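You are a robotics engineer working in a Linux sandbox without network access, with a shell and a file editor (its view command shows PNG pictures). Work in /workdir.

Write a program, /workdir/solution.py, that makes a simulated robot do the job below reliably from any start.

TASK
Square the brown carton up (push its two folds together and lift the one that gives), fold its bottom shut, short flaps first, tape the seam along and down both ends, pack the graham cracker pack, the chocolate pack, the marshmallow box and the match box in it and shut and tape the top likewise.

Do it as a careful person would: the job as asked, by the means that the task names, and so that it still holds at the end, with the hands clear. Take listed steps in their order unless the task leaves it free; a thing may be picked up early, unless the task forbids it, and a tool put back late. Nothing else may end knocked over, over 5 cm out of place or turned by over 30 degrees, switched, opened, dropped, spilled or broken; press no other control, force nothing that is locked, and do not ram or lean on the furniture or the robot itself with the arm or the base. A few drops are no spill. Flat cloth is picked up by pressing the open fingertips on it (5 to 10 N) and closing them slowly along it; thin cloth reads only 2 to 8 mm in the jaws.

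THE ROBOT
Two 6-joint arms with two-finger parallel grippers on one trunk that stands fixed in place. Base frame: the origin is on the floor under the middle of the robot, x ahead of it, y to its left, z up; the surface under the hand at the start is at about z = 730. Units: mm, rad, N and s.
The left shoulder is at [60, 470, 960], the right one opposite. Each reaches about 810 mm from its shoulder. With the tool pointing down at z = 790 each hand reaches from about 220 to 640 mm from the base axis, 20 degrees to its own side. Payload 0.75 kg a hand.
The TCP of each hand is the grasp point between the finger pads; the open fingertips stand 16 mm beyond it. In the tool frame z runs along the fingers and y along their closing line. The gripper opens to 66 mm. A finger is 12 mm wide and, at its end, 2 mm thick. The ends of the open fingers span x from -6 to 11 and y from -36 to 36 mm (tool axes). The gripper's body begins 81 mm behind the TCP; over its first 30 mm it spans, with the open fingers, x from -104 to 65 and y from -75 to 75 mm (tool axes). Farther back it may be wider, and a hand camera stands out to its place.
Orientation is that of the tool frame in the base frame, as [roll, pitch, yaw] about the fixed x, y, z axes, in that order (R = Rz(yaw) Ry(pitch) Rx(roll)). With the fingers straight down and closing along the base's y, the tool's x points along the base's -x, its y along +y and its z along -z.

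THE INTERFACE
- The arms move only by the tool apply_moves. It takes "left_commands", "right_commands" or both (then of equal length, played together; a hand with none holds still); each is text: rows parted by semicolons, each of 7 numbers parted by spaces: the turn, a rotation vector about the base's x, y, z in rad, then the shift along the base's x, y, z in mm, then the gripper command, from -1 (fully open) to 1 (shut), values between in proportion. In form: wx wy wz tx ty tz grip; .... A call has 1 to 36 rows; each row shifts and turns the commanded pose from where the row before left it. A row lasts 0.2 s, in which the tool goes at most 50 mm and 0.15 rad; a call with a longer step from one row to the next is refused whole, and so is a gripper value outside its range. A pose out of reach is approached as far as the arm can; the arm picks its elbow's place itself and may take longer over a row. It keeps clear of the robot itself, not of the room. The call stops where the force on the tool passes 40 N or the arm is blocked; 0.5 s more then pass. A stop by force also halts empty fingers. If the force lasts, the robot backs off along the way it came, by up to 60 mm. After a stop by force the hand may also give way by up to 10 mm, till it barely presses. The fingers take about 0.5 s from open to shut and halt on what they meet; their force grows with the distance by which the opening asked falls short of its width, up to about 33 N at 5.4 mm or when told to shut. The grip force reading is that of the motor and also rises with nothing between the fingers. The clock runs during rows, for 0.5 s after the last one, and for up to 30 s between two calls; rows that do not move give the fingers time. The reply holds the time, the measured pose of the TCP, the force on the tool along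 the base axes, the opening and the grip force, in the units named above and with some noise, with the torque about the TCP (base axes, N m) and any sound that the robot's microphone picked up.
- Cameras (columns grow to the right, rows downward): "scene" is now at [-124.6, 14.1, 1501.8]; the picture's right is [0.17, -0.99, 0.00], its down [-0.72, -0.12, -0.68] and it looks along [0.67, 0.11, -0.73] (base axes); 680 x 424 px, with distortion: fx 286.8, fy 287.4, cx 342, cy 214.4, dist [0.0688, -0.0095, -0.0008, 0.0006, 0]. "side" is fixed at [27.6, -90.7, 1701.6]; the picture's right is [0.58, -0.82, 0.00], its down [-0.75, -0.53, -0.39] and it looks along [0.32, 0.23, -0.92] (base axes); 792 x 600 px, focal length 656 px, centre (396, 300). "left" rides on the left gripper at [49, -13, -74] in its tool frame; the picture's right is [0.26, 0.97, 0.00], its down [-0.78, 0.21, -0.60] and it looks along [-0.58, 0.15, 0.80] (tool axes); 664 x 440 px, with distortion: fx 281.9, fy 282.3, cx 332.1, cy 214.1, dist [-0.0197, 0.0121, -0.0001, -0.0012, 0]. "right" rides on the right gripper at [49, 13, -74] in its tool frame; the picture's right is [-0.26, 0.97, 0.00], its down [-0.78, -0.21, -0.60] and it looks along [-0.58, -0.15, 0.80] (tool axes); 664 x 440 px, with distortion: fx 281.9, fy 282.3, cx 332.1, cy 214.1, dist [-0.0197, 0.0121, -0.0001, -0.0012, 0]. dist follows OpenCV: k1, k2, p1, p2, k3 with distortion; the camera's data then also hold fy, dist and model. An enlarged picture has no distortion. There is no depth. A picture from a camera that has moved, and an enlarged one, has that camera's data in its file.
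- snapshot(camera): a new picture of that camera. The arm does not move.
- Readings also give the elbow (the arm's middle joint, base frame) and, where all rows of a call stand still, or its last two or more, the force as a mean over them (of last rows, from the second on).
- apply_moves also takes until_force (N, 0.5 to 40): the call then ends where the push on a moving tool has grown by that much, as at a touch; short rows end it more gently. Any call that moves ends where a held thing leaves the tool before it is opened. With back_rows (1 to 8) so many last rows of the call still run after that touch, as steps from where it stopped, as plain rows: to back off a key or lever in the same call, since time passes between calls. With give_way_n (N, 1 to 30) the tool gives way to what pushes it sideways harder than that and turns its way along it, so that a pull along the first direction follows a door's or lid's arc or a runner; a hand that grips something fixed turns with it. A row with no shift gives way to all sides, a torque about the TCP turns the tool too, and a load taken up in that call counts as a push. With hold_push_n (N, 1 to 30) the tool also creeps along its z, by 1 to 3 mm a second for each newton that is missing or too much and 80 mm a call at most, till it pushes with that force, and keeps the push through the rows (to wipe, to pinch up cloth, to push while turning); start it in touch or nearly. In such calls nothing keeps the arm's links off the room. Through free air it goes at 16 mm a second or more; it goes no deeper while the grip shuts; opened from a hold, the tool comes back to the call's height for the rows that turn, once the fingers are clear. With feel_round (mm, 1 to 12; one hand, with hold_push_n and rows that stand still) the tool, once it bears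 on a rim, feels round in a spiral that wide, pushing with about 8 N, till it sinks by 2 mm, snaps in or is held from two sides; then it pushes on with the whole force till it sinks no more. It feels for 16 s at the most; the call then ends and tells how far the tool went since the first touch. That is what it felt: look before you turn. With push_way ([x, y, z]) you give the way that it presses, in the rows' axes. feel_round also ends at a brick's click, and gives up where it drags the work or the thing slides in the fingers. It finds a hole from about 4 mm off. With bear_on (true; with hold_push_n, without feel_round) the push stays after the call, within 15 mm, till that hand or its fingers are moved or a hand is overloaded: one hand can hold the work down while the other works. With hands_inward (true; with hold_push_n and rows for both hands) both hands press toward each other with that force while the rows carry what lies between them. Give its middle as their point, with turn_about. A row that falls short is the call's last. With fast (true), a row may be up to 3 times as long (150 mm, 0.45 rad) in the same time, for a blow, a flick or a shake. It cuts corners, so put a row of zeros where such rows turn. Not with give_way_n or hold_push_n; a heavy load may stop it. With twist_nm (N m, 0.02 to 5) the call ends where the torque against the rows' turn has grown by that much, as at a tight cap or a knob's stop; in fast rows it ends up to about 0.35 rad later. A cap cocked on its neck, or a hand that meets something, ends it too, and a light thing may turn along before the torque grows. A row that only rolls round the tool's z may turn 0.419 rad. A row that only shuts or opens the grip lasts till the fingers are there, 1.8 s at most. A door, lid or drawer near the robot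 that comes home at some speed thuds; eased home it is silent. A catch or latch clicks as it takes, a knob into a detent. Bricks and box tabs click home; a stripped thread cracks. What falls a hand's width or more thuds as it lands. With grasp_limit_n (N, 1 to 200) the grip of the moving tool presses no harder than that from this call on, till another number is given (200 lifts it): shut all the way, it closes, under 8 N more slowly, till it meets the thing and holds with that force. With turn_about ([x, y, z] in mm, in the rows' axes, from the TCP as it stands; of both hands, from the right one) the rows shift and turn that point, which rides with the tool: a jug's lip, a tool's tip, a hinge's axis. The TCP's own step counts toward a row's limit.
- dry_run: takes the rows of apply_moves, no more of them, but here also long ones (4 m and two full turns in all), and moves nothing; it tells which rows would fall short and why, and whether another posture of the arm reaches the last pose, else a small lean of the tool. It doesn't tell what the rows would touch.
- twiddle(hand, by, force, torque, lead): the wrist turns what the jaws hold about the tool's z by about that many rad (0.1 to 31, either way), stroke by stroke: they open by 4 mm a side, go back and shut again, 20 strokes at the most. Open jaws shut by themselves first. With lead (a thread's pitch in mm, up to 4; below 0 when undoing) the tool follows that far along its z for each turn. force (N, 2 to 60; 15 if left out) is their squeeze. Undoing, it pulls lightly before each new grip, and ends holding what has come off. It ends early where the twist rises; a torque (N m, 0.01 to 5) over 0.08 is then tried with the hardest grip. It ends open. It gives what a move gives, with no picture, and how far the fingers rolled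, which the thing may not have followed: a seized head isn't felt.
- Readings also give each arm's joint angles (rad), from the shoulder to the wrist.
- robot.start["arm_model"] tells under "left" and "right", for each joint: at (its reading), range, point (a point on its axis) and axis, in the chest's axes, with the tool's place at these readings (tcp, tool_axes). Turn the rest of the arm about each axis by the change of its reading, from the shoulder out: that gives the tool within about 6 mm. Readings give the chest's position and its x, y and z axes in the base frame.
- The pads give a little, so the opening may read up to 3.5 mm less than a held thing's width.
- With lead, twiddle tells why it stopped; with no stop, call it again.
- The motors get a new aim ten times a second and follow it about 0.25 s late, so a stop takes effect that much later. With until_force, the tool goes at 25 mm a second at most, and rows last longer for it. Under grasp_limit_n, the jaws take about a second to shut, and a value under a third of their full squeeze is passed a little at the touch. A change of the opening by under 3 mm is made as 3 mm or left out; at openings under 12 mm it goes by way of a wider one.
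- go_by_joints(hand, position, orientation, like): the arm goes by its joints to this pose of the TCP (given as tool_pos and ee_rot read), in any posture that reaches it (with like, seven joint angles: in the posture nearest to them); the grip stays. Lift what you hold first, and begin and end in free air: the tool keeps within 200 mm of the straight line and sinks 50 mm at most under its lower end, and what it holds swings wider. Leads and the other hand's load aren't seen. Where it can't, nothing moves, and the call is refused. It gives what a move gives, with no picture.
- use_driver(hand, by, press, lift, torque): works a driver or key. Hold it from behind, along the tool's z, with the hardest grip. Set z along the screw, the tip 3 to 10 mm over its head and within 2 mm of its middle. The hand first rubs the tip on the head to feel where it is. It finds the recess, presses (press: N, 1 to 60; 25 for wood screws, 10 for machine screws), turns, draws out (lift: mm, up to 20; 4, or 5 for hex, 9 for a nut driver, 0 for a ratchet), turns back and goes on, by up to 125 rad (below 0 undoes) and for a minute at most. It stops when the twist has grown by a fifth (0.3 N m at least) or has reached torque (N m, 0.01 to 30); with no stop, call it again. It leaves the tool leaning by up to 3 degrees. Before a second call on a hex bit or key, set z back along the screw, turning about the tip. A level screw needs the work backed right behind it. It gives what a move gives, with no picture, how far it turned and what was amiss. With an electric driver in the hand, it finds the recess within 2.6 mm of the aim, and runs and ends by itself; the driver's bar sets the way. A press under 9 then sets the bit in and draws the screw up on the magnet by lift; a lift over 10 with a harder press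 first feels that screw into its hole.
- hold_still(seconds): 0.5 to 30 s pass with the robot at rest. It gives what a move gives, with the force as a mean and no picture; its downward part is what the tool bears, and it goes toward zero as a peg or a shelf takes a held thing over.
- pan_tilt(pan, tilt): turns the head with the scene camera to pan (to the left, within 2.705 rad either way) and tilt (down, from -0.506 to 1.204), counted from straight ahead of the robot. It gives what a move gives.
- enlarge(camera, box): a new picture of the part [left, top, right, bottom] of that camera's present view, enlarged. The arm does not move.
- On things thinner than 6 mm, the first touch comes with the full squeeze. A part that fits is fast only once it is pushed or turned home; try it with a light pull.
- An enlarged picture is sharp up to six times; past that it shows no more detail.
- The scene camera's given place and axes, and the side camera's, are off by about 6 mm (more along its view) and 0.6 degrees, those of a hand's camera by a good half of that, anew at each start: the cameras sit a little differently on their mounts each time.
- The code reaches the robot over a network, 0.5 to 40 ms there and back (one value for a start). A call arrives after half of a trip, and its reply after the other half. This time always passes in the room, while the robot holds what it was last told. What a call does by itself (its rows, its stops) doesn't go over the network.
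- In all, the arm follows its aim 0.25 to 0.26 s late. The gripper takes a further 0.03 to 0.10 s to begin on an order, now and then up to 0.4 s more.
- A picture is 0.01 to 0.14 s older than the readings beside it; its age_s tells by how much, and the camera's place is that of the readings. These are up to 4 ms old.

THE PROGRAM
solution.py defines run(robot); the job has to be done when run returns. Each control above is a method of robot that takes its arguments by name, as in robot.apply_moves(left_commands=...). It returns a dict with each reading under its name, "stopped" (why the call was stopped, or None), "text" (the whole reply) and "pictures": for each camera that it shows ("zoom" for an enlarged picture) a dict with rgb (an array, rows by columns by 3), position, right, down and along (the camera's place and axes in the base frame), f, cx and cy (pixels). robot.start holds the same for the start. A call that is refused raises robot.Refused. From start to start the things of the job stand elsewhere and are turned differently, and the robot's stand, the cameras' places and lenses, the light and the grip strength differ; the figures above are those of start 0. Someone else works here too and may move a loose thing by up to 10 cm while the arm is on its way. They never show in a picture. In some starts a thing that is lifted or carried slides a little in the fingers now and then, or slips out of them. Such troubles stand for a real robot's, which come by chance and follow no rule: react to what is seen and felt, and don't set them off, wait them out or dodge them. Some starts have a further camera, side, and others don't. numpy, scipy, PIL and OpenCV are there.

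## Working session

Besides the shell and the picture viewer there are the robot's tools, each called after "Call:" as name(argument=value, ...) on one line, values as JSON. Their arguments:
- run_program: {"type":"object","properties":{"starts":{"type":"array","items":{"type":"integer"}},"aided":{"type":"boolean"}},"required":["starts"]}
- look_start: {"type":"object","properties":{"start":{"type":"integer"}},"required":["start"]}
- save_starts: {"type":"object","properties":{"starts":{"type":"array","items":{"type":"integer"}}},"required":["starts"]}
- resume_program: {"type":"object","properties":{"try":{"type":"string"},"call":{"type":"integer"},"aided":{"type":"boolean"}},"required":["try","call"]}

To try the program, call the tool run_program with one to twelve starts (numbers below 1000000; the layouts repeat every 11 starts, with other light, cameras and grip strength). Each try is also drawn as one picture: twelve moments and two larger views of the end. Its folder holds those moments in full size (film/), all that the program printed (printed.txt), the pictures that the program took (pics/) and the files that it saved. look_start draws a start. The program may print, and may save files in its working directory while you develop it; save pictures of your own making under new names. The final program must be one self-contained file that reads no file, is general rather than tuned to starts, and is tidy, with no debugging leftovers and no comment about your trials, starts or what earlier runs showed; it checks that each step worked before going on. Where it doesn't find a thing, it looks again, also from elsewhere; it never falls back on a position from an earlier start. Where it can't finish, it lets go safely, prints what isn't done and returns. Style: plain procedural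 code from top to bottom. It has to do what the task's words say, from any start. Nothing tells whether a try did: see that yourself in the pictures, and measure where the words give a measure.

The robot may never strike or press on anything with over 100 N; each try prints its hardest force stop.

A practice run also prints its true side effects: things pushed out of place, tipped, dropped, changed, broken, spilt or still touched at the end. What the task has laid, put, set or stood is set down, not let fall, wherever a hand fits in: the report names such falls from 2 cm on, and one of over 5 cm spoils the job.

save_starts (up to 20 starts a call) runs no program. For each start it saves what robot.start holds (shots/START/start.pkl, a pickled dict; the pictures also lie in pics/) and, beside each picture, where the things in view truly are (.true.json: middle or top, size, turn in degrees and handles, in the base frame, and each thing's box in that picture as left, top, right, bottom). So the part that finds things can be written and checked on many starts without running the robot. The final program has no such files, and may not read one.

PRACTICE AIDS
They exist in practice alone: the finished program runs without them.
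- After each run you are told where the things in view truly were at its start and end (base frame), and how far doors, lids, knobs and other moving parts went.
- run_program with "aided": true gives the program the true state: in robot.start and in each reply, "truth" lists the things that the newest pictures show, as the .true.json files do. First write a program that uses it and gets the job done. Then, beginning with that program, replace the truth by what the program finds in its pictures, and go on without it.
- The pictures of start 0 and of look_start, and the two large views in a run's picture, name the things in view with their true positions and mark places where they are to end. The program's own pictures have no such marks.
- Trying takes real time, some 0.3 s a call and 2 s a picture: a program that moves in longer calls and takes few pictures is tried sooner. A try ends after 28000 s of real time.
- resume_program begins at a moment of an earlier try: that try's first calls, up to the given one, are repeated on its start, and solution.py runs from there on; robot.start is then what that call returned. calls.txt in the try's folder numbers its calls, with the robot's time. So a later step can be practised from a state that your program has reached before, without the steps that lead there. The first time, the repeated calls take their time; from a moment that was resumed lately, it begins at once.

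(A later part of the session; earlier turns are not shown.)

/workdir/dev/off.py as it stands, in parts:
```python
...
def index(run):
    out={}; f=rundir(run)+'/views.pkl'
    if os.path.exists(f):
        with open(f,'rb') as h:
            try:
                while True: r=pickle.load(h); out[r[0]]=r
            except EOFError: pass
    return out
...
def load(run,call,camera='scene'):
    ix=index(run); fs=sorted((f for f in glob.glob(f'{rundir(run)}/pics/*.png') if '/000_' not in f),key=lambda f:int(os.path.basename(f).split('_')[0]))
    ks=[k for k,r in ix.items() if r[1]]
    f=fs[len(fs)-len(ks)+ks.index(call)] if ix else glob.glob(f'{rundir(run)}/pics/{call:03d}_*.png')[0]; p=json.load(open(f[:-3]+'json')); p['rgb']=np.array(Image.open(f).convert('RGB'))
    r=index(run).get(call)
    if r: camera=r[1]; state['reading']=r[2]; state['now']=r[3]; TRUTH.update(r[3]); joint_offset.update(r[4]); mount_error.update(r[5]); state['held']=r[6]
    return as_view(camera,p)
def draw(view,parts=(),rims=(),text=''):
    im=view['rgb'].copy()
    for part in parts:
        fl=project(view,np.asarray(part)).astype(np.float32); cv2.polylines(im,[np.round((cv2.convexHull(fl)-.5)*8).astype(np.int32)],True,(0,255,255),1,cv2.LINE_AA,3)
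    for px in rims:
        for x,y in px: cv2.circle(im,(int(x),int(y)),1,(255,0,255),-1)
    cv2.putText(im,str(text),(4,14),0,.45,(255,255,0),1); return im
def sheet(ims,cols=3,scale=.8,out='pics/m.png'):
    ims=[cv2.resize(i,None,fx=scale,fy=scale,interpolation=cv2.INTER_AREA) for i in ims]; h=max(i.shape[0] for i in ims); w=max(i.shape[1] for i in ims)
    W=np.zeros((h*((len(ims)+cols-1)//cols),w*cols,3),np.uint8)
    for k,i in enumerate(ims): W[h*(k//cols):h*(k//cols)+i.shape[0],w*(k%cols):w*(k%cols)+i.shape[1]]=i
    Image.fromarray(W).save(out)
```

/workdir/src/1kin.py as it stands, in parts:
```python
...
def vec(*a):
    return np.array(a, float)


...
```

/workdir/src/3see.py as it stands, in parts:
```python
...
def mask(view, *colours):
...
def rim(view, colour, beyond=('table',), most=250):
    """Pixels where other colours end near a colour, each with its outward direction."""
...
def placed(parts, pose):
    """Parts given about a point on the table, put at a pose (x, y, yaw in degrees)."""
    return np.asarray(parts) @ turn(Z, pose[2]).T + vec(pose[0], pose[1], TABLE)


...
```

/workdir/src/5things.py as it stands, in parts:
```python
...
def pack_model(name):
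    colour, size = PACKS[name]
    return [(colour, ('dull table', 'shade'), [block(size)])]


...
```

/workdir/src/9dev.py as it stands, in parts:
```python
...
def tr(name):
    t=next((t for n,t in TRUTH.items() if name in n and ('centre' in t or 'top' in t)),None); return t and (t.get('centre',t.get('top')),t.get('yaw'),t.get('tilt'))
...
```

```bash
cd /workdir; sed -n 8,22p runs/097_start14/log.txt | cut -c1-150; sed -n 131,146p runs/097_start14/log.txt | cut -c1-150; sed -n 19,30p runs/097_start20/log.txt | cut -c1-150; cat > /tmp/t.py <<'E'
exec(open('/workdir/dev/off.py').read())
ims=[]
def show(run,k,name,pose):
    v=load(run,k); m=pack_model(name); px=rim(v,m[0][0],m[0][1])[0]; ims.append(draw(v,placed(m[0][2],pose),[px],f'{run} {k}'))
    im=v['rgb'].copy(); im[mask(v,'dull table')>0]=(255,0,255); im[mask(v,m[0][0])>0]=(0,255,255); ims.append(im)
def lefts(run): return [k for k,r in index(run).items() if r[1]=='left']
show('097_start17',lefts('097_start17')[-1],'graham cracker pack',vec(253,255,93))
show('097_start20',lefts('097_start20')[-1],'graham cracker pack',vec(296,313,79))
ks=lefts('097_start14')[10:13]
for k in ks: v=load('097_start14',k); ims.append(draw(v,[],[],f'14 {k} {tr("chocolate")}'))
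k=min(k for k,r in index('097_start14').items() if k>ks[-1] and r[1]=='scene'); ims.append(draw(load('097_start14',k),text=tr('chocolate')))
sheet(ims,4,.62)
E
python3 -W ignore /tmp/t.py
```

```text
   took r tip[ 530.4 -427.   743.4] err[ 1.6 -0.1  0.4] F[ 3.  1. -0.] gap21.8
   gun [ 570.5 -380.2   31.5] ([582.0, -378.0, 759.0], 32.0, 0)
   locate scene red [ 469.8 -453.1   56.6] [0.5 0.5 0.4] 391 [94.  1.]
   locate scene purple [404.6 210.1  89.2] [0.6 0.6 0.8] 138 [60.  2.]
   chocolate pack [404.6 210.1  89.2] ([413.0, 215.0, 743.0], -90.0, 0)
   locate left purple [406.2 211.2  89.5] [0.3 0.3 0.5] 145 [47.  0.]
   locate left purple [405.4 211.1  89.3] [0.2 0.2 0.3] 177 [51.  0.]
   took l tip[403.3 204.2 739.1] err[-2.   1.1 -2.9] F[ 1. -0.  1.] gap0.0
   TROUBLE Trouble('the fingers missed their grip') need:115 < take:813 < fetch:886
   T trouble C[389, -9, 732] yaw-66 tilt0 lw=2
   locate scene purple [391.2 288.9  89.8] [0.5 0.5 0.7] 217 [55.  1.]
   chocolate pack [391.2 288.9  89.8] ([399.0, 294.0, 743.0], -90.0, 0)
   locate scene yellow [573.1 119.7  82.7] [0.8 0.7 1.6] 237 [86.  1.]
   match box [573.1 119.7  82.7] ([585.0, 124.0, 743.0], 83.0, 0)
   locate left yellow [575.5 119.8  82.5] [0.3 0.3 0.6] 203 [91.  1.]
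   took l tip[309.7 287.1 751.4] err[-0.9  0.2 -1.6] F[ 1. -1.  3.] gap53.4
   pose [311.8 294.9  81.2] ([318.0, 297.0, 750.0], -98.0, 0) 90 -1.0
   STOP stopped in row 6 (left hand): the held thing left the tool; the commanded pose is now the measured one [[-0.63, 0.06, 2.19, 0.01, 0.89, -2.06]
   TROUBLE Trouble('the graham cracker pack did not get to its place') need:115 < carry:861 < stow:1612
   T trouble C[373, 80, 782] yaw1 tilt90 ftf=-53 fbf=90 lw=90 lbf=90 rbf=90 bbf=90
   locate scene green [310.5 287.7  78.7] [0.5 0.5 0.7] 199 [77.  3.]
   graham cracker pack [310.5 287.7  78.7] ([317.0, 292.0, 750.0], -101.0, 0)
   box scene [367.3  -6.4   0. ] [0.5 0.4 0.2] [271, 271] 440 0 true [374.  -2.] 1 
   locate left green [311.2 289.   78.8] [0.3 0.3 0.4] 164 [39. 10.]
   locate left green [311.5 289.6  78.5] [0.4 0.3 0.6] 84 [43. 18.]
   took l tip[309.7 281.8 752.8] err[-0.2 -0.  -0.2] F[-3.  3.  0.] gap53.0
   pose [311.5 289.6  78.5] ([317.0, 292.0, 750.0], -101.0, 0) 90 -1.0
   box scene [367.4  -6.   -0.1] [0.5 0.4 0.2] [264, 264] 436 0 true [374.  -2.] 1 bbf=90 fbf=90 ftf=-53 lbf=90 lw=90 rbf=90 rw=90
   down l tip[368.8 -21.5 760.3] err[ 1.5 -2.1 -0.7] F[-6.  9. -0.] gap53.0
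   lies ([378.0, -11.0, 754.0], -90.0, 0)
   locate scene pink [525.5 264.7  69.5] [1.1 0.8 1.5] 183 [95.  0.]
   STOP stopped in row 8 (left hand): the held thing left the tool; the commanded pose is now the measured one [[-0.68, 0.84, 1.05, 0.1, 1.09, 1.04]]
   TROUBLE Trouble('the match box did not get to its place') need:115 < carry:861 < fetch:888
   T trouble C[338, 14, 732] yaw-93 tilt0 lw=2
   locate scene yellow [540.7  79.4  77.4] [0.9 0.7 1.6] 238 [85.  1.]
   match box [540.7  79.4  77.4] ([544.0, 76.0, 743.0], 76.0, 0)
   locate left yellow [542.3  78.6  76.5] [0.3 0.3 0.6] 185 [94.  0.]
   locate left yellow [541.9  79.2  76.3] [0.2 0.2 0.5] 179 [92.  1.]
   took l tip[542.6  85.6 741.3] err[-1.1 -1.2 -0.7] F[ 4. -1.  8.] gap48.3
   to [460. 230.  90.] grip [-0.2 -0.1 -1. ]
   locate scene yellow [458.5 232.   90.4] [0.5 0.6 1.3] 220 [88.  0.]
   match box [458.5 232.   90.4] ([462.0, 230.0, 743.0], 90.0, 0)
   locate scene green [292.2 313.2  79.7] [0.4 0.5 0.6] 207 [75.  5.]
```

View /workdir/pics/m.png

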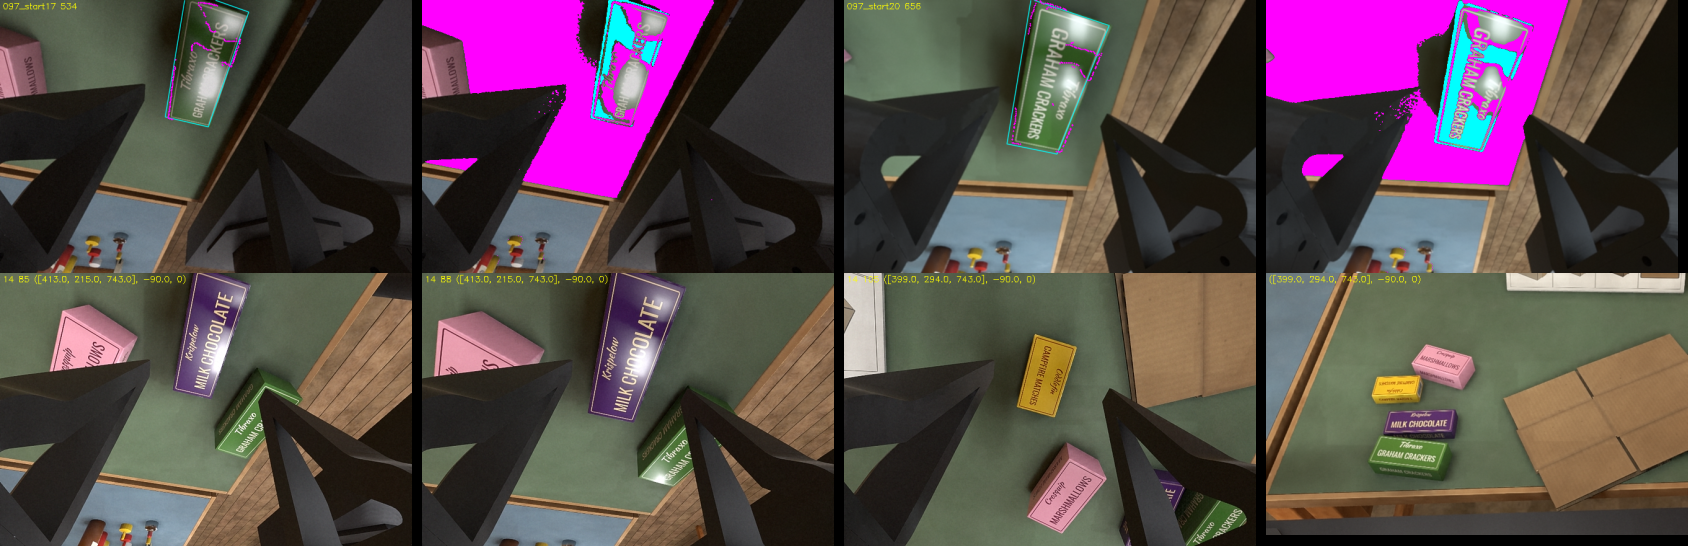

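```bash
cd /workdir; wc -l src/*.py; cat dev/steps.txt; cat dev/build.py
```

```text
   99 src/1kin.py
  305 src/2core.py
  212 src/3see.py
  116 src/4survey.py
  166 src/5things.py
  160 src/6square.py
  189 src/7flaps.py
  216 src/8atape.py
  112 src/8bturn.py
   81 src/8cpack.py
   27 src/8drun.py
   76 src/9dev.py
 1759 total
survey make_room insist(square) insist(stand_up) insist(fold_flaps) tape_seam turn_over pack insist(*[fold_flaps]) tape_seam(*[]) tidy_up
#!/usr/bin/env python3
# build.py [-r RUN CHECKPOINT] [-x extra.py] [-k] step step ...
import sys,glob,pickle,base64,zlib,py_compile,os
os.chdir('/workdir'); a=sys.argv[1:]; res='None'; extra=''; bye=True
while a and a[0][0]=='-':
    if a[0]=='-r':
        run=glob.glob(f'runs/{a[1]}*')[0]; b=open(f'{run}/cp_{a[2]}.pkl','rb').read(); res=repr(base64.b64encode(zlib.compress(b)).decode()); print('resume',run[5:],'call',pickle.loads(b)[0]); a=a[3:]
    elif a[0]=='-x': extra+=open(a[1]).read(); a=a[2:]
    elif a[0]=='-k': bye=False; a=a[1:]
if len(a)==1 and ':' in a[0]:
    allsteps=open('dev/steps.txt').read().split(); i,j=a[0].split(':'); a=allsteps[allsteps.index(i) if i else 0:allsteps.index(j)+1 if j else None]
open('solution.py','w').write(''.join(open(f).read() for f in sorted(glob.glob('src/*.py')))+extra+f'\nSTEPS={a!r}\nBYE={bye}\nRESUME={res}\n')
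py_compile.compile('solution.py',doraise=True)
```

```bash
cd /workdir; cat src/1kin.py src/2core.py
```

```text
import cv2
import numpy as np
from scipy.optimize import least_squares
from scipy.spatial.transform import Rotation

HANDS = ('left', 'right')
X, Y, Z = np.eye(3)
SHOULDER = {'left': np.array([60., 470., 960.]), 'right': np.array([60., -470., 960.])}
JOINT_SIGN = {'left': np.array([-1, 1, 1, -1, 1, -1]), 'right': np.ones(6)}
JOINT_LOW = np.array([-3.03, -1.79, 0.06, -3.03, -1.81, -3.03])
JOINT_HIGH = np.array([3.03, 1.20, 3.08, 3.03, 2.17, 3.03])
UPPER_ARM, ELBOW_LEAN, FOREARM, WRIST = 305.85, 0.196, 300., 199.7
TIP = 16.
DECK_FRONT, DECK_TOP = 190., 836.
HAND_HULL = np.array([[0, 34, 16], [0, -34, 16], [0, 75, -90], [0, -75, -90], [-104, 0, -100], [65, 0, -85],
                      [0, 35, -200], [0, -35, -200], [35, 0, -200], [-35, 0, -200]], float)
HAND_POINTS = np.array([a + (b - a) * t for a in HAND_HULL for b in HAND_HULL for t in (0, 0.25, 0.5)])
TOOL_IN_WRIST = np.array([[0., 0., 1.], [0., 1., 0.], [-1., 0., 0.]])

joint_offset = {hand: np.zeros(6) for hand in HANDS}


def vec(*a):
    return np.array(a, float)


def unit(v):
    return np.asarray(v, float) / np.linalg.norm(v)


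def about(axis, angle):
    """Rotation by an angle in rad about a unit axis."""
    x, y, z = axis
    k = np.array([[0, -z, y], [z, 0, -x], [-y, x, 0]])
    return np.eye(3) + np.sin(angle) * k + (1 - np.cos(angle)) * k @ k


def turn(axis, degrees):
    return about(axis, np.radians(degrees))


def rotvec(R):
    return Rotation.from_matrix(R).as_rotvec()


def rotation(v):
    return cv2.Rodrigues(np.asarray(v, float))[0]


def wrap(a):
    return (a + np.pi) % (2 * np.pi) - np.pi


def forward(hand, q):
    upper = about(Z, q[0]) @ about(Y, q[1] + ELBOW_LEAN)
    fore = about(Z, q[0]) @ about(Y, q[1] + q[2] - np.pi / 2)
    R = fore @ about(X, q[3]) @ about(Y, q[4]) @ about(X, q[5]) @ TOOL_IN_WRIST
    return SHOULDER[hand] + UPPER_ARM * upper[:, 2] + FOREARM * fore[:, 0] + WRIST * R[:, 2], R


def inverse(hand, p, R, like):
    """Joint angles for a pose, in the posture nearest to `like`; None where there are none."""
    w = p - WRIST * R[:, 2] - SHOULDER[hand]
    d = np.linalg.norm(w)
    hull = p + HAND_HULL @ R.T
    if not 120 < d < UPPER_ARM + FOREARM - 3 or np.any((hull[:, 0] < DECK_FRONT) & (hull[:, 2] < DECK_TOP)):
        return None
    heading = np.arctan2(w[1], w[0])
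    lean = np.arctan2(np.hypot(w[0], w[1]), w[2])
    at_shoulder = np.arccos((UPPER_ARM ** 2 + d * d - FOREARM ** 2) / (2 * UPPER_ARM * d))
    at_elbow = np.arccos((UPPER_ARM ** 2 + FOREARM ** 2 - d * d) / (2 * UPPER_ARM * FOREARM))
    q1 = lean - at_shoulder - ELBOW_LEAN
    q2 = np.pi - at_elbow + ELBOW_LEAN
    M = (about(Z, heading) @ about(Y, q1 + q2 - np.pi / 2)).T @ R @ TOOL_IN_WRIST.T
    q4 = np.arccos(np.clip(M[0, 0], -1, 1))
    q3, q5 = np.arctan2(M[1, 0], -M[2, 0]), np.arctan2(M[0, 1], M[0, 2])
    q = vec(heading, q1, q2, q3, q4, q5)
    if like is not None:
        wrists = [like[3:] + wrap(wrist - like[3:]) for wrist in (q[3:], vec(q3 + np.pi, -q4, q5 + np.pi))]
        q[3:] = min(wrists, key=lambda wrist: np.abs(wrist - like[3:]).sum())
    motors = q - joint_offset[hand]
    return q if np.all(motors > JOINT_LOW) and np.all(motors < JOINT_HIGH) else None


def follow(hand, tips, R, q):
    """The next posture on a path; where the wrist is nearly straight, the tool may lean a little off."""
    wanted = R
    for _ in range(4):
        reached = inverse(hand, tips - TIP * R[:, 2], R, q)
        if reached is None or abs(reached[3] - q[3]) < 0.3:
            break
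        roll = q[3] + np.clip(reached[3] - q[3], -0.2, 0.2)
        fore = about(Z, reached[0]) @ about(Y, reached[1] + reached[2] - np.pi / 2) @ about(X, roll)
        bend = np.arctan2(-fore[:, 2] @ wanted[:, 2], fore[:, 0] @ wanted[:, 2])
        rest = (fore @ about(Y, bend)).T @ wanted @ TOOL_IN_WRIST.T
        R = fore @ about(Y, bend) @ about(X, np.arctan2(rest[2, 1], rest[1, 1])) @ TOOL_IN_WRIST
    if reached is None or np.abs(reached - q).max() > 0.5 or R[:, 2] @ wanted[:, 2] < 0.99:
        return None
    return reached


# ---------------------------------------------------------------- moving the arms

TABLE, LEAFLET_FOOT = 730., 590.
DOWN = np.diag([-1., 1., -1.])
state = {}


class Trouble(Exception):
    """A step cannot be done."""


def need(condition, trouble):
    if not condition:
        raise Trouble(trouble)


def frame(z, y):
    """Tool orientation with the fingers along z, closing as nearly along y as can be."""
    z = unit(z)
    y = unit(y - z * (y @ z))
    return np.column_stack([np.cross(y, z), y, z])


def leaning(toward, degrees):
    """Finger direction: down, with the tips ahead in a level direction."""
    return -Z * np.cos(np.radians(degrees)) + toward * np.sin(np.radians(degrees))


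def read_pose(hand):
    """The TCP's pose as the motors tell it."""
    reading = state['reading']
    return np.array(reading[hand + '_tool_pos']), Rotation.from_euler('xyz', reading[hand + '_ee_rot']).as_matrix()


def read_joints(hand):
    rough = np.array(state['reading'][hand + '_joint angles'])[[0, 1, 3, 4, 5, 6]] * JOINT_SIGN[hand]
    fine = inverse(hand, *read_pose(hand), rough)
    return rough if fine is None or np.abs(fine - rough).max() > 0.01 else fine


def joints(hand):
    return read_joints(hand) + joint_offset[hand]


def tip_pose(hand):
    """Where the fingertips' end is, and the tool's orientation."""
    p, R = forward(hand, joints(hand))
    return p + TIP * R[:, 2], R


def tip(hand):
    return tip_pose(hand)[0]


def force(hand):
    return np.array(state['reading'][hand + '_contact_force'])


def gap(hand):
    return state['reading'][hand + '_finger_gap']


def aim(hand):
    """The fingertip pose that the hand was last sent to."""
    p, R = forward(hand, state[hand]['q'])
    return p + TIP * R[:, 2], R


def lag(hand):
    """How far the fingertips are held back from their aim."""
    return aim(hand)[0] - tip(hand)


def with_play(hand):
    """The joint command that brings a joint to its aim against friction and sag."""
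    arm = state[hand]
    q = arm['q']
    p, R = forward(hand, q)
    elbow = UPPER_ARM * np.sin(q[1] + ELBOW_LEAN) / 100
    load = np.linalg.norm((p - 100 * R[:, 2] - SHOULDER[hand])[:2]) / 100
    up = vec(3.5, 11.5 - 4.9 * elbow - 0.4 * load, -1.5, 4, 10, 4) / 1000
    down = vec(-3, -9.5 - 6.5 * elbow - 4 * load, -19, -4, 0, -4) / 1000
    command = q - joint_offset[hand] + arm['trim'] + (up + down) / 2 + arm['way'] * (up - down) / 2
    return np.clip(command, JOINT_LOW, JOINT_HIGH)


def next_rows(hands):
    """The rows that take the hands' commanded poses to their joint commands."""
    steps = {}
    for hand in hands:
        arm = state[hand]
        p, R = forward(hand, with_play(hand))
        steps[hand] = np.r_[rotvec(R @ arm['sent'][1].T), p - arm['sent'][0]]
        arm['sent'] = p, R
    count = 1 + int(max(max(np.linalg.norm(s[:3]) / 0.148, np.linalg.norm(s[3:]) / 49) for s in steps.values()))
    return {hand: [' '.join('%.5f' % v for v in np.r_[s / count, np.clip(1 - state[hand]['gap'] / 33, -1, 1)])] * count
            for hand, s in steps.items()}


def take_over(hand):
    """Give the hand a known commanded pose, where it has come to rest."""
    p, R = read_pose(hand)
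    p = p + 3 * Z
    try:
        state['reading'] = state['robot'].go_by_joints(hand=hand, position=list(p),
                                                       orientation=list(state['reading'][hand + '_ee_rot']))
    except state['robot'].Refused:
        pass
    state[hand].update(q=joints(hand), way=np.zeros(6), trim=np.zeros(6), sent=(p, R))


def send(rows, **options):
    """Play rows for one or both hands; True unless the robot stopped them."""
    for first in range(0, len(next(iter(rows.values()))), 36):
        commands = {hand + '_commands': ';'.join(r[first:first + 36]) for hand, r in rows.items()}
        state['reading'] = state['robot'].apply_moves(**commands, **options)
        state['rips'] += sum(line.count('rip') for line in state['reading']['text'].splitlines() if line.startswith('heard'))
        if state['reading']['stopped'] or 'out of reach' in state['reading']['text']:
            note('   STOP', state['reading']['stopped'] or [l[:200] for l in state['reading']['text'].splitlines() if 'out of reach' in l], [np.round(joints(h), 2).tolist() for h in rows])
            state['halted'] = state['reading']['stopped']
            for hand in HANDS:
                take_over(hand)
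            return False
    return True


def plan(paths, step, start=None):
    """Joint angles, row by row, along straight lines through fingertip poses; None if out of reach."""
    q = {hand: state[hand]['q'] if start is None else start[hand] for hand in paths}
    planned = {hand: [] for hand in paths}
    for k in range(max(len(path) for path in paths.values())):
        legs, count = {}, 1
        for hand, path in paths.items():
            p, R = forward(hand, q[hand])
            p = p + TIP * R[:, 2]
            goal, attitude = path[min(k, len(path) - 1)]
            legs[hand] = p, R, goal - p, rotvec(attitude @ R.T)
            count = max(count, np.linalg.norm(goal - p) / step, np.linalg.norm(legs[hand][3]) * 330 / step)
        count = int(np.ceil(count - 1e-3))
        for hand, (p, R, shift, spin) in legs.items():
            for part in np.arange(1, count + 1) / count:
                attitude = rotation(spin * part) @ R
                reached = follow(hand, p + shift * part, attitude, q[hand])
                if reached is None:
                    note('   unreachable', hand, p + shift * part, attitude[:, 2], np.round(q[hand], 2).tolist()) if start is None and (step < 30 or len(paths) > 1) else 0
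                    return None
                q[hand] = reached
                planned[hand].append(reached)
    return planned


def play(planned, tries=3):
    """Go through planned postures; where the arm merely fell short of one, go on from the next."""
    rows = {hand: [] for hand in planned}
    for postures in zip(*planned.values()):
        for hand, q in zip(planned, postures):
            arm = state[hand]
            change = q - arm['q']
            arm['way'] = np.clip(arm['way'] + change / 0.001, -1, 1)
            arm['trim'] = arm['trim'] * np.exp(-np.abs(change).max() / 0.5)
            arm['q'] = q
        for hand, more in next_rows(planned).items():
            rows[hand] += more
    if send(rows):
        return True
    if state['halted'] or tries == 1:
        return False
    reached = np.argmin(sum(np.abs(np.array(planned[hand]) - joints(hand)).sum(axis=1) for hand in planned))
    return play({hand: postures[reached + 1:] or postures[-1:] for hand, postures in planned.items()}, tries - 1)


def move(left=None, right=None, step=30.):
    """Move one or both hands through fingertip poses (position, orientation), in step with each other."""
    paths = {hand: path if isinstance(path, list) else [path]
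             for hand, path in zip(HANDS, (left, right)) if path is not None}
    planned = plan(paths, step)
    need(planned, 'a pose is out of reach')
    return play(planned)


def go(hand, path, step=30.):
    return move(**{hand: path}, step=step)


def shift(hand, by, step=30.):
    p, R = aim(hand)
    return go(hand, (p + by, R), step)


def settle(*hands, within=1.0):
    """Trim the joint commands of free hands till the tips read where they were sent."""
    for _ in range(5):
        astray = [hand for hand in hands if np.linalg.norm(tip(hand) - aim(hand)[0]) > within]
        for hand in astray:
            arm = state[hand]
            error = np.clip(arm['q'] - joints(hand), -0.03, 0.03)
            off = np.abs(error) > vec(1, 1, 1.3, 3, 2.5, 8) * within / 1000
            onward = error * arm['way'] > 0
            arm['trim'] = arm['trim'] + off * error * np.where(onward, 0.9, 0.4)
            arm['way'] = np.where(off, np.sign(error), arm['way'])
        if not astray or not send(next_rows(astray)):
            return


def creep(ways, most, give=4., step=2.):
    """Advance hands, each along its own way, till they bear on something; whether all did."""
    for _ in range(int(most / step)):
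        if not move(**{hand: (aim(hand)[0] + step * way, aim(hand)[1]) for hand, way in ways.items()}):
            return False
        ways = {hand: way for hand, way in ways.items() if lag(hand) @ way < give}
        if not ways:
            return True
    return False


def raised(pose, height):
    return pose[0] + height * Z, pose[1]


def together(poses):
    """Paths for both hands from a list of poses for both."""
    return {hand: [pose[hand] for pose in poses] for hand in HANDS}


def jaws(left=None, right=None, **options):
    """Set the openings, in mm."""
    openings = {hand: opening for hand, opening in zip(HANDS, (left, right)) if opening is not None}
    for hand, opening in openings.items():
        state[hand]['gap'] = opening
    return send(next_rows(openings), **options)


def posture(hand, pose, like=None):
    """Joint angles for a fingertip pose, with the wrist bent its usual way; None if out of reach."""
    p, R = pose
    return inverse(hand, p - TIP * R[:, 2], R, like)


def ease(hand, pose):
    """How far, in rad, the joints are from their limits and the elbow from straight at a pose; 0 if out of reach."""
    q = posture(hand, pose)
    return 0 if q is None else min((q - JOINT_LOW).min(), (JOINT_HIGH - q).min(), q[2] - 0.4)


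def blend(start, goal):
    """Postures, row by row, along a line in joint space; while the wrist passes through straight, the other joints wait."""
    stops = [start, goal]
    if start[4] * goal[4] < 0:
        straight = start + (goal - start) * start[4] / (start[4] - goal[4])
        stops[1:1] = [np.r_[straight[:4], 0.25 * np.sign(q[4]), straight[5]] for q in stops]
    return [q for a, b in zip(stops, stops[1:])
            for q in np.linspace(a, b, 2 + int(np.abs((b - a) * vec(15, 15, 12, 8, 8, 8)).max()))[1:]]


def swing(hand, pose, like=None):
    """Go through free air to a fingertip pose, along a line in joint space."""
    goal = posture(hand, pose, like)
    need(goal is not None, 'a pose is out of reach')
    return play({hand: blend(state[hand]['q'], goal)})


def begin(robot):
    state.update(robot=robot, reading=robot.start, rips=0,
                 full={hand: [0, 0, *robot.start['pictures'][hand]['rgb'].shape[1::-1]] for hand in HANDS})
    for hand in HANDS:
        state[hand] = {'gap': 66. if gap(hand) > 63 else max(gap(hand) - 8, 0)}
        take_over(hand)


def touches(bulk, points):
    """Whether any point is in or close to an upright block: the middle of its foot, its way and its extents."""
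    middle, way, size = bulk
    local = (points - middle) @ np.column_stack([way, np.cross(Z, way), Z])
    return np.any(np.all(np.abs(local) < size + 12, axis=1))


def clear(hand, postures):
    """Whether the hand stays off the carton, and well above the table, in all these postures."""
    for q in postures:
        p, R = forward(hand, q)
        hull = p + HAND_POINTS @ R.T
        if np.any(hull[:, 2] < TABLE + 68) or np.any((hull[:, 0] < DECK_FRONT) & (hull[:, 2] < DECK_TOP)):
            return False
        if np.any((hull[:, 0] > LEAFLET_FOOT + 0.7 * (hull[:, 2] - TABLE)) & (np.abs(hull[:, 1] + 90) < 300)):
            return False
        if 'bulk' in state and touches(state['bulk'], hull):
            return False
    return True


def travel(hand, pose, like=None):
    """Go to a fingertip pose, over the carton and the things on the table."""
    start, goal = state[hand]['q'], posture(hand, pose, like)
    need(goal is not None, 'a pose is out of reach')
    for first, last in sorted(((a, b) for a in range(0, 300, 40) for b in range(0, 300, 40)), key=sum):
        rise = plan({hand: [(aim(hand)[0] + first * Z, aim(hand)[1])]}, 30.)
        sink = plan({hand: [(pose[0] + last * Z, pose[1])]}, 30., {hand: goal})
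        if rise and sink:
            across = blend(rise[hand][-1], sink[hand][-1])
            if clear(hand, across):
                way = (rise[hand] if first else []) + across + (sink[hand][-2::-1] + [goal] if last else [])
                return need(play({hand: way}), 'the %s hand was stopped on its way' % hand)
    raise Trouble('the %s hand finds no free way' % hand)
```

```bash
cd /workdir; cat src/3see.py src/4survey.py
```

```text
# ---------------------------------------------------------------- seeing

# hue from, hue to (degrees, counted on past 360), saturation from, saturation to, least brightness
COLOURS = {'card': (18, 48, 0.25, 0.64, 0.18), 'table': (60, 150, 0.09, 0.31, 0.11), 'paper': (0, 360, 0, 0.2, 0.5),
           'green': (70, 135, 0.35, 1, 0.12), 'purple': (250, 322, 0.25, 1, 0.12), 'pink': (322, 368, 0.18, 0.56, 0.25),
           'yellow': (35, 58, 0.62, 1, 0.2), 'red': (350, 374, 0.58, 1, 0.15), 'roll': (15, 36, 0.68, 1, 0.15),
           'dull table': (60, 170, 0.07, 0.31, 0.11), 'shade': (40, 62, 0.09, 0.5, 0.11), 'inside': (12, 140, 0.3, 1, 0.02)}
# The most brightness, against the table's, of colours that glare on a pack would pass for.
DULL = {'dull table': 1.33, 'shade': 0.8}
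TABLE_TINT = np.float32([0.894, 1, 0.793])
CORNERS = np.array([[x, y, z] for x in (-0.5, 0.5) for y in (-0.5, 0.5) for z in (-0.5, 0.5)])
MOUNT_SPREAD = {'left': vec(2.5, 2.5, 5, 0.005, 0.005, 0.005), 'right': vec(2.5, 2.5, 5, 0.005, 0.005, 0.005),
                'scene': vec(4, 4, 8, 0.008, 0.008, 0.008)}
OFFSET_SPREAD = np.radians([0.7, 0.5, 0.5, 2.5, 2, 2.5])
PLAN = np.stack(np.meshgrid(np.arange(150, 860, 2.), np.arange(-720, 560, 2.), [TABLE]), axis=-1)[:, :, 0]

LENGTH, WIDTH, HEIGHT, FLAP, BOARD = 230., 160., 100., 80., 3.5

mount_error = {camera: np.zeros(6) for camera in MOUNT_SPREAD}
balance = {}


def as_view(camera, picture):
    """A picture with its colours balanced on the table, and with what is needed to place its camera."""
    view = dict(picture, camera=camera, place=np.array(picture['position']),
                axes=np.column_stack([picture['right'], picture['down'], picture['along']]))
    rgb = cv2.GaussianBlur(picture['rgb'].astype(np.float32) / 255, (0, 0), 0.8)
    hue, saturation, brightness = cv2.split(cv2.cvtColor(rgb, cv2.COLOR_RGB2HSV))
    table = rgb[(hue > 56) & (hue < 175) & (saturation > 0.08) & (saturation < 0.36) & (brightness > 0.15)]
    if len(table) > 0.05 * hue.size:
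        balance[camera] = TABLE_TINT / np.median(table / table[:, 1:2], axis=0), np.median(table[:, 1])
    gain, view['level'] = balance.get(camera, (1, 0.4))
    view['hsv'] = cv2.cvtColor(rgb * gain, cv2.COLOR_RGB2HSV)
    if camera in HANDS:
        p, R = read_pose(camera)
        view.update(joints=read_joints(camera), place=R.T @ (view['place'] - p), axes=R.T @ view['axes'])
    return view


def eye(view):
    """The calibrated place and axes of the camera that took a view."""
    camera = view['camera']
    error = mount_error[camera]
    place, axes = view['place'] + view['axes'] @ error[:3], view['axes'] @ rotation(error[3:])
    if camera in HANDS:
        p, R = forward(camera, view['joints'] + joint_offset[camera])
        return p + R @ place, R @ axes
    return place, axes


def project(view, points):
    place, axes = eye(view)
    local = (points - place) @ axes
    return local[..., :2] / np.maximum(local[..., 2:], 15) * view['f'] + vec(view['cx'], view['cy'])


def hand_view(hand):
    reply = state['robot'].enlarge(camera=hand, box=state['full'][hand])
    return as_view(hand, reply['pictures']['zoom'])


def scene_view(point, width):
    """An enlarged picture from the head, about `width` mm across at a point."""
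    whole = state['scene']
    rows, columns = whole['rgb'].shape[:2]
    half = min(width * whole['f'] / np.linalg.norm(point - whole['place']), columns) / 2 * vec(1, rows / columns)
    middle = np.clip(project(whole, point), half, vec(columns, rows) - half)
    reply = state['robot'].enlarge(camera='scene', box=[int(v) for v in np.r_[middle - half, middle + half]])
    return as_view('scene', reply['pictures']['zoom'])


def sample(view, kind, points):
    """A picture's colours, as 'rgb' or 'hsv', at points."""
    pixels = np.clip(project(view, points), 0, np.array(view[kind].shape[1::-1]) - 1).astype(int)
    return view[kind][pixels[..., 1], pixels[..., 0]]


def mask(view, *colours):
    hue, saturation, brightness = cv2.split(view['hsv'])
    found = np.zeros(hue.shape, bool)
    for colour in colours:
        first, last, pale, strong, dark = COLOURS[colour]
        found |= (((hue - first) % 360 <= last - first) & (saturation >= pale) & (saturation <= strong)
                  & (brightness >= dark) & (brightness <= DULL.get(colour, np.inf) * view['level']))
    return found.astype(np.uint8)


def rim(view, colour, beyond=('table',), most=250):
    """Pixels where other colours end near a colour, each with its outward direction."""
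    outside = cv2.morphologyEx(mask(view, *beyond), cv2.MORPH_OPEN, np.ones((5, 5)))
    near = cv2.dilate(cv2.morphologyEx(mask(view, colour), cv2.MORPH_OPEN, np.ones((3, 3))), np.ones((9, 9)))
    rows, columns = np.nonzero(near & outside & ~cv2.erode(outside, np.ones((3, 3))))
    keep = slice(None, None, 1 + len(rows) // most)
    rows, columns = rows[keep], columns[keep]
    soft = cv2.GaussianBlur(outside.astype(np.float32), (0, 0), 2)
    outward = np.column_stack([cv2.Sobel(soft, -1, *order)[rows, columns] for order in ((1, 0), (0, 1))])
    outward /= np.linalg.norm(outward, axis=1, keepdims=True) + 1e-9
    return np.column_stack([columns, rows]) + 0.5 - 0.8 * outward, outward


def off_outline(view, parts, pixels):
    """How far pixels lie outside the outline of convex parts, and which way that outline faces there."""
    distance, facing = np.full(len(pixels), np.inf), np.zeros((len(pixels), 2))
    for flat in project(view, np.asarray(parts)):
        corners = flat[cv2.convexHull(flat.astype(np.float32), returnPoints=False)[:, 0]]
        sides = np.roll(corners, -1, axis=0) - corners
        normals = sides[:, ::-1] * vec(1, -1) / (np.linalg.norm(sides, axis=1, keepdims=True) + 1e-9)
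        beyond = pixels @ normals.T - (corners * normals).sum(axis=1)
        nearer = beyond.max(axis=1) < distance
        distance[nearer], facing[nearer] = beyond.max(axis=1)[nearer], normals[beyond.argmax(axis=1)[nearer]]
    return distance, facing


def fit_outlines(rims, shapes, guess, spread, gates=(40, 15, 5, 2.5)):
    """Fit numbers to rims (view, shape's name, pixels, outward); shapes(numbers) gives the parts under each name.

    Returns the numbers, their uncertainty and how many pixels agree."""
    guess, spread = np.asarray(guess, float), np.asarray(spread, float)
    scaled = np.zeros(len(guess))
    for gate in gates:
        parts, kept = shapes(guess + spread * scaled), []
        for view, name, pixels, outward in rims:
            distance, facing = off_outline(view, parts[name], pixels)
            kept.append((view, name, pixels[(np.abs(distance) < gate) & ((facing * outward).sum(axis=1) > 0.7)]))

        def misses(numbers):
            parts = shapes(guess + spread * numbers)
            distance = np.concatenate([off_outline(view, parts[name], pixels)[0] for view, name, pixels in kept])
            return np.r_[np.sign(distance) * np.sqrt(np.log1p((5 * distance / gate) ** 2)) * gate / 15, numbers]

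        solved = least_squares(misses, scaled, diff_step=None, max_nfev=12, ftol=1e-3, method='trf')
        scaled = solved.x
    doubt = spread * np.sqrt(np.diag(np.linalg.inv(solved.jac.T @ solved.jac)))
    shapes(guess + spread * scaled)
    return guess + spread * scaled, doubt, sum(len(pixels) for _, _, pixels in kept)


def placed(parts, pose):
    """Parts given about a point on the table, put at a pose (x, y, yaw in degrees)."""
    return np.asarray(parts) @ turn(Z, pose[2]).T + vec(pose[0], pose[1], TABLE)


def slab(start, end, half):
    """A board that runs from one (x, z) to another, with its inner face there, `half` to either side in y."""
    along = unit(np.subtract(end, start))
    return [[x - along[1] * t, y, z + along[0] * t] for x, z in (start, end) for y in (-half, half) for t in (0, BOARD)]


def lying(angle):
    """The tube on its side, about its left fold, with the short walls at an angle to the table."""
    left, low, rise = vec(0, BOARD), vec(LENGTH, BOARD), WIDTH * vec(np.cos(np.radians(angle)), np.sin(np.radians(angle)))
    return [slab(low, left, 132.5), slab(left, left + rise, 128.5), slab(left + rise, low + rise, 132.5), slab(low + rise, low, 128.5)]


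def block(size, middle=None):
    return CORNERS * size + (size[2] / 2 * Z if middle is None else middle)


def share(view, parts, *colours):
    """How much of the parts' picture has one of these colours."""
    inside = np.zeros(view['rgb'].shape[:2], np.uint8)
    for flat in project(view, np.asarray(parts)):
        cv2.fillConvexPoly(inside, cv2.convexHull(np.clip(flat, -5000, 5000).astype(np.int32)), 1)
    return (cv2.medianBlur(mask(view, *colours), 9) & inside).sum() / max(inside.sum(), 1)


def tidied(cells, least, fill=1):
    """A mask without its specks and gaps."""
    cells = cv2.morphologyEx(cells, cv2.MORPH_OPEN, np.ones((least, least), np.uint8))
    return cv2.morphologyEx(cells, cv2.MORPH_CLOSE, np.ones((fill, fill), np.uint8))


def plan_view(view, colour, height):
    """In which cells of the plan a colour is seen, if it lies at a height above the table."""
    pixels = (project(view, PLAN + height * Z) - 0.5).astype(np.float32)
    return cv2.remap(mask(view, colour), pixels[..., 0], pixels[..., 1], cv2.INTER_NEAREST)


def table_top(view, height=0):
    """The cells of the plan that have the table behind them."""
    cells = tidied(plan_view(view, 'table', height), 11)
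    return cv2.fillConvexPoly(cells, cv2.convexHull(cv2.findNonZero(cells)), 1) if cells.any() else cells


def blobs(view, colour, height, fill=9, least=3):
    """Patches of a colour on the table, the largest first, as (middle, long and short side, yaw of the long side)."""
    cells = tidied(tidied(plan_view(view, colour, height) & table_top(view, height), 3, fill), least)
    found = []
    for contour in sorted(cv2.findContours(cells, cv2.RETR_EXTERNAL, cv2.CHAIN_APPROX_SIMPLE)[0], key=cv2.contourArea)[::-1]:
        middle, sides, yaw = cv2.minAreaRect(contour)
        found.append((PLAN[0, 0, :2] + 2 * vec(*middle), 2 * max(sides), 2 * min(sides), yaw + 90 * (sides[1] > sides[0])))
    return found


def calibrate(views, flat):
    """Find the joints' offsets and the cameras' mounts from views of the flat carton; returns its pose."""
    def shapes(numbers):
        for k, hand in enumerate(HANDS):
            joint_offset[hand] = numbers[3 + 6 * k:9 + 6 * k]
        for k, camera in enumerate(MOUNT_SPREAD):
            mount_error[camera] = numbers[15 + 6 * k:21 + 6 * k]
        return {'flat': placed(lying(2), numbers)}

    rims = []
    for view in views:
        pixels, outward = rim(view, 'card', most=5000)
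        near = np.nonzero(np.abs(off_outline(view, placed(lying(2), flat), pixels)[0]) < 70)[0]
        rims.append((view, 'flat', pixels[near[::1 + len(near) // 140]], outward[near[::1 + len(near) // 140]]))
    spread = np.r_[15, 15, 2, OFFSET_SPREAD, OFFSET_SPREAD, np.concatenate(list(MOUNT_SPREAD.values()))]
    return fit_outlines(rims, shapes, np.r_[flat, np.zeros(30)], spread, gates=(60, 30, 15, 8, 4, 2.5))


# ---------------------------------------------------------------- taking stock

PARKED = {'left': (vec(260, 520, 1050), DOWN), 'right': (vec(260, -520, 1050), DOWN)}
LENS = {'left': vec(49, -13, -74), 'right': vec(49, 13, -74)}
GAZE = {'left': vec(-0.40, 0.10, 0.91), 'right': vec(-0.40, -0.10, 0.91)}
SIDE = {'left': 1, 'right': -1}
PACK_SQUEEZE, FULL_SQUEEZE = 8, 200


def parked(hand):
    return np.linalg.norm(aim(hand)[0] - PARKED[hand][0]) < 15


def park(*hands):
    for hand in hands:
        if not parked(hand):
            travel(hand, PARKED[hand])


def withdraw():
    """Let go, and take both hands up and away."""
    jaws(66, 66, grasp_limit_n=FULL_SQUEEZE)
    for hand in HANDS:
        p, R = aim(hand)
        ways = ({hand: [(p + way, R)]} for way in (70 * Z, 70 * unit(Z - R[:, 2]), -70 * R[:, 2], 20 * Z))
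        if not parked(hand):
            play(next(filter(None, (plan(way, 12) for way in ways)), {hand: [state[hand]['q']]}))
    park(*HANDS)


def insist(step, *arguments):
    """Do a step that begins with a new look; after trouble, get clear and begin it anew."""
    for _ in range(3):
        try:
            return step(*arguments)
        except Trouble as trouble:
            note('   TROUBLE', repr(trouble), where(trouble)); dlook(w=900, tag='trouble')
            print('Trying again, as %s.' % trouble)
            withdraw()
    return step(*arguments)


def viewpoint(hand, place, target, roll):
    """The fingertip pose that puts a hand's camera at a place, with a target in the free part of its picture."""
    R = frame(target - place, Y) @ turn(Z, roll) @ frame(GAZE[hand], Y).T
    return place + R @ (TIP * Z - LENS[hand]), R


def view_from(hand, places, target):
    """Take a parked hand's camera to one of these places for a picture of a target; None if it gets to none."""
    poses = [viewpoint(hand, place, target, roll) for place in places for roll in range(0, 360, 30)]
    poses = [pose for pose in poses if ease(hand, pose) > 0 and clear(hand, [posture(hand, pose)])]
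    if not poses:
        return None
    travel(hand, max(poses, key=lambda pose: min(ease(hand, pose), 0.25)))
    view = hand_view(hand)
    park(hand)
    return view


def looks(point, width):
    """Views of a place, as they are asked for: from the head, close and wide, then from the hands that are free."""
    yield scene_view(point, width)
    yield scene_view(point, 1.5 * width)
    for hand in sorted(filter(parked, HANDS), key=lambda hand: -SIDE[hand] * point[1]):
        view = view_from(hand, [vec(x, point[1] + SIDE[hand] * y, 1100) for x in (380, 300) for y in (60, 160)], point)
        if view:
            yield view


def find_flat():
    """The flat carton's pose: the middle of its left fold, and the yaw of the way to the right one."""
    for view in looks(vec(400, -60, TABLE), 900):
        for middle, long, short, yaw in blobs(view, 'card', 8, fill=7, least=19):
            if 340 < long < 440 and 170 < short < 310:
                yaw = yaw % 180 - 180
                guess = np.r_[middle - 195 * (turn(Z, yaw) @ X)[:2], yaw]
                pose, _, count = fit_outlines([(view, 0, *rim(view, 'card'))], lambda pose: [placed(lying(2), pose)], guess, (20, 20, 5))
                if count > 50:
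                    return pose, view
    raise Trouble('the flat carton is not in sight')


def survey():
    """Look at the flat carton from many postures, to learn where the hands and the cameras truly are."""
    jaws(66, 66)
    park(*HANDS)
    state['robot'].pan_tilt(pan=-0.04, tilt=0.9)
    state['scene'] = as_view('scene', state['robot'].snapshot(camera='scene')['pictures']['scene'])
    for _ in range(3):
        flat, overview = find_flat()
        middle, views = placed(195 * X, flat), [overview]
        for hand in HANDS:
            places = [vec(x, SIDE[hand] * y, z) for x, y, z in ((250, 0, 1020), (300, 170, 1040), (460, 120, 1060), (390, -40, 1080))]
            poses = [viewpoint(hand, place, middle, roll) for place in places for roll in range(0, 360, 45)]
            options = [q for q in (posture(hand, pose) for pose in poses) if q is not None and clear(hand, [q])]
            chosen = options[:1]
            while len(chosen) < 10:
                chosen.append(max(options, key=lambda q: min(np.abs((q - c) * vec(2, 2, 2, 2, 2, 1)).sum() for c in chosen)))
            while chosen:
                chosen.sort(key=lambda q: -np.abs(q - state[hand]['q']).max())
                way = blend(state[hand]['q'], chosen.pop())
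                if clear(hand, way) and play({hand: way}):
                    views.append(hand_view(hand))
            park(hand)
        if np.abs(find_flat()[0] - flat).max() < 6:
            break
    numbers, doubt, count = calibrate(views, flat)
    note('calibrated', len(views), count, 'flat', numbers[:3], 'offsets', np.degrees(numbers[3:15]), 'scene', numbers[27:30], np.degrees(numbers[30:]))
    for hand in HANDS:
        state[hand]['q'] = state[hand]['q'] + joint_offset[hand]
    need(count > 40 * len(views), 'the cameras do not agree about the carton')
    state['edge'] = np.median(PLAN[0, table_top(overview)[np.abs(PLAN[:, 0, 1] + 60) < 200].argmax(axis=1), 0])
    note('edge', state['edge'])
```

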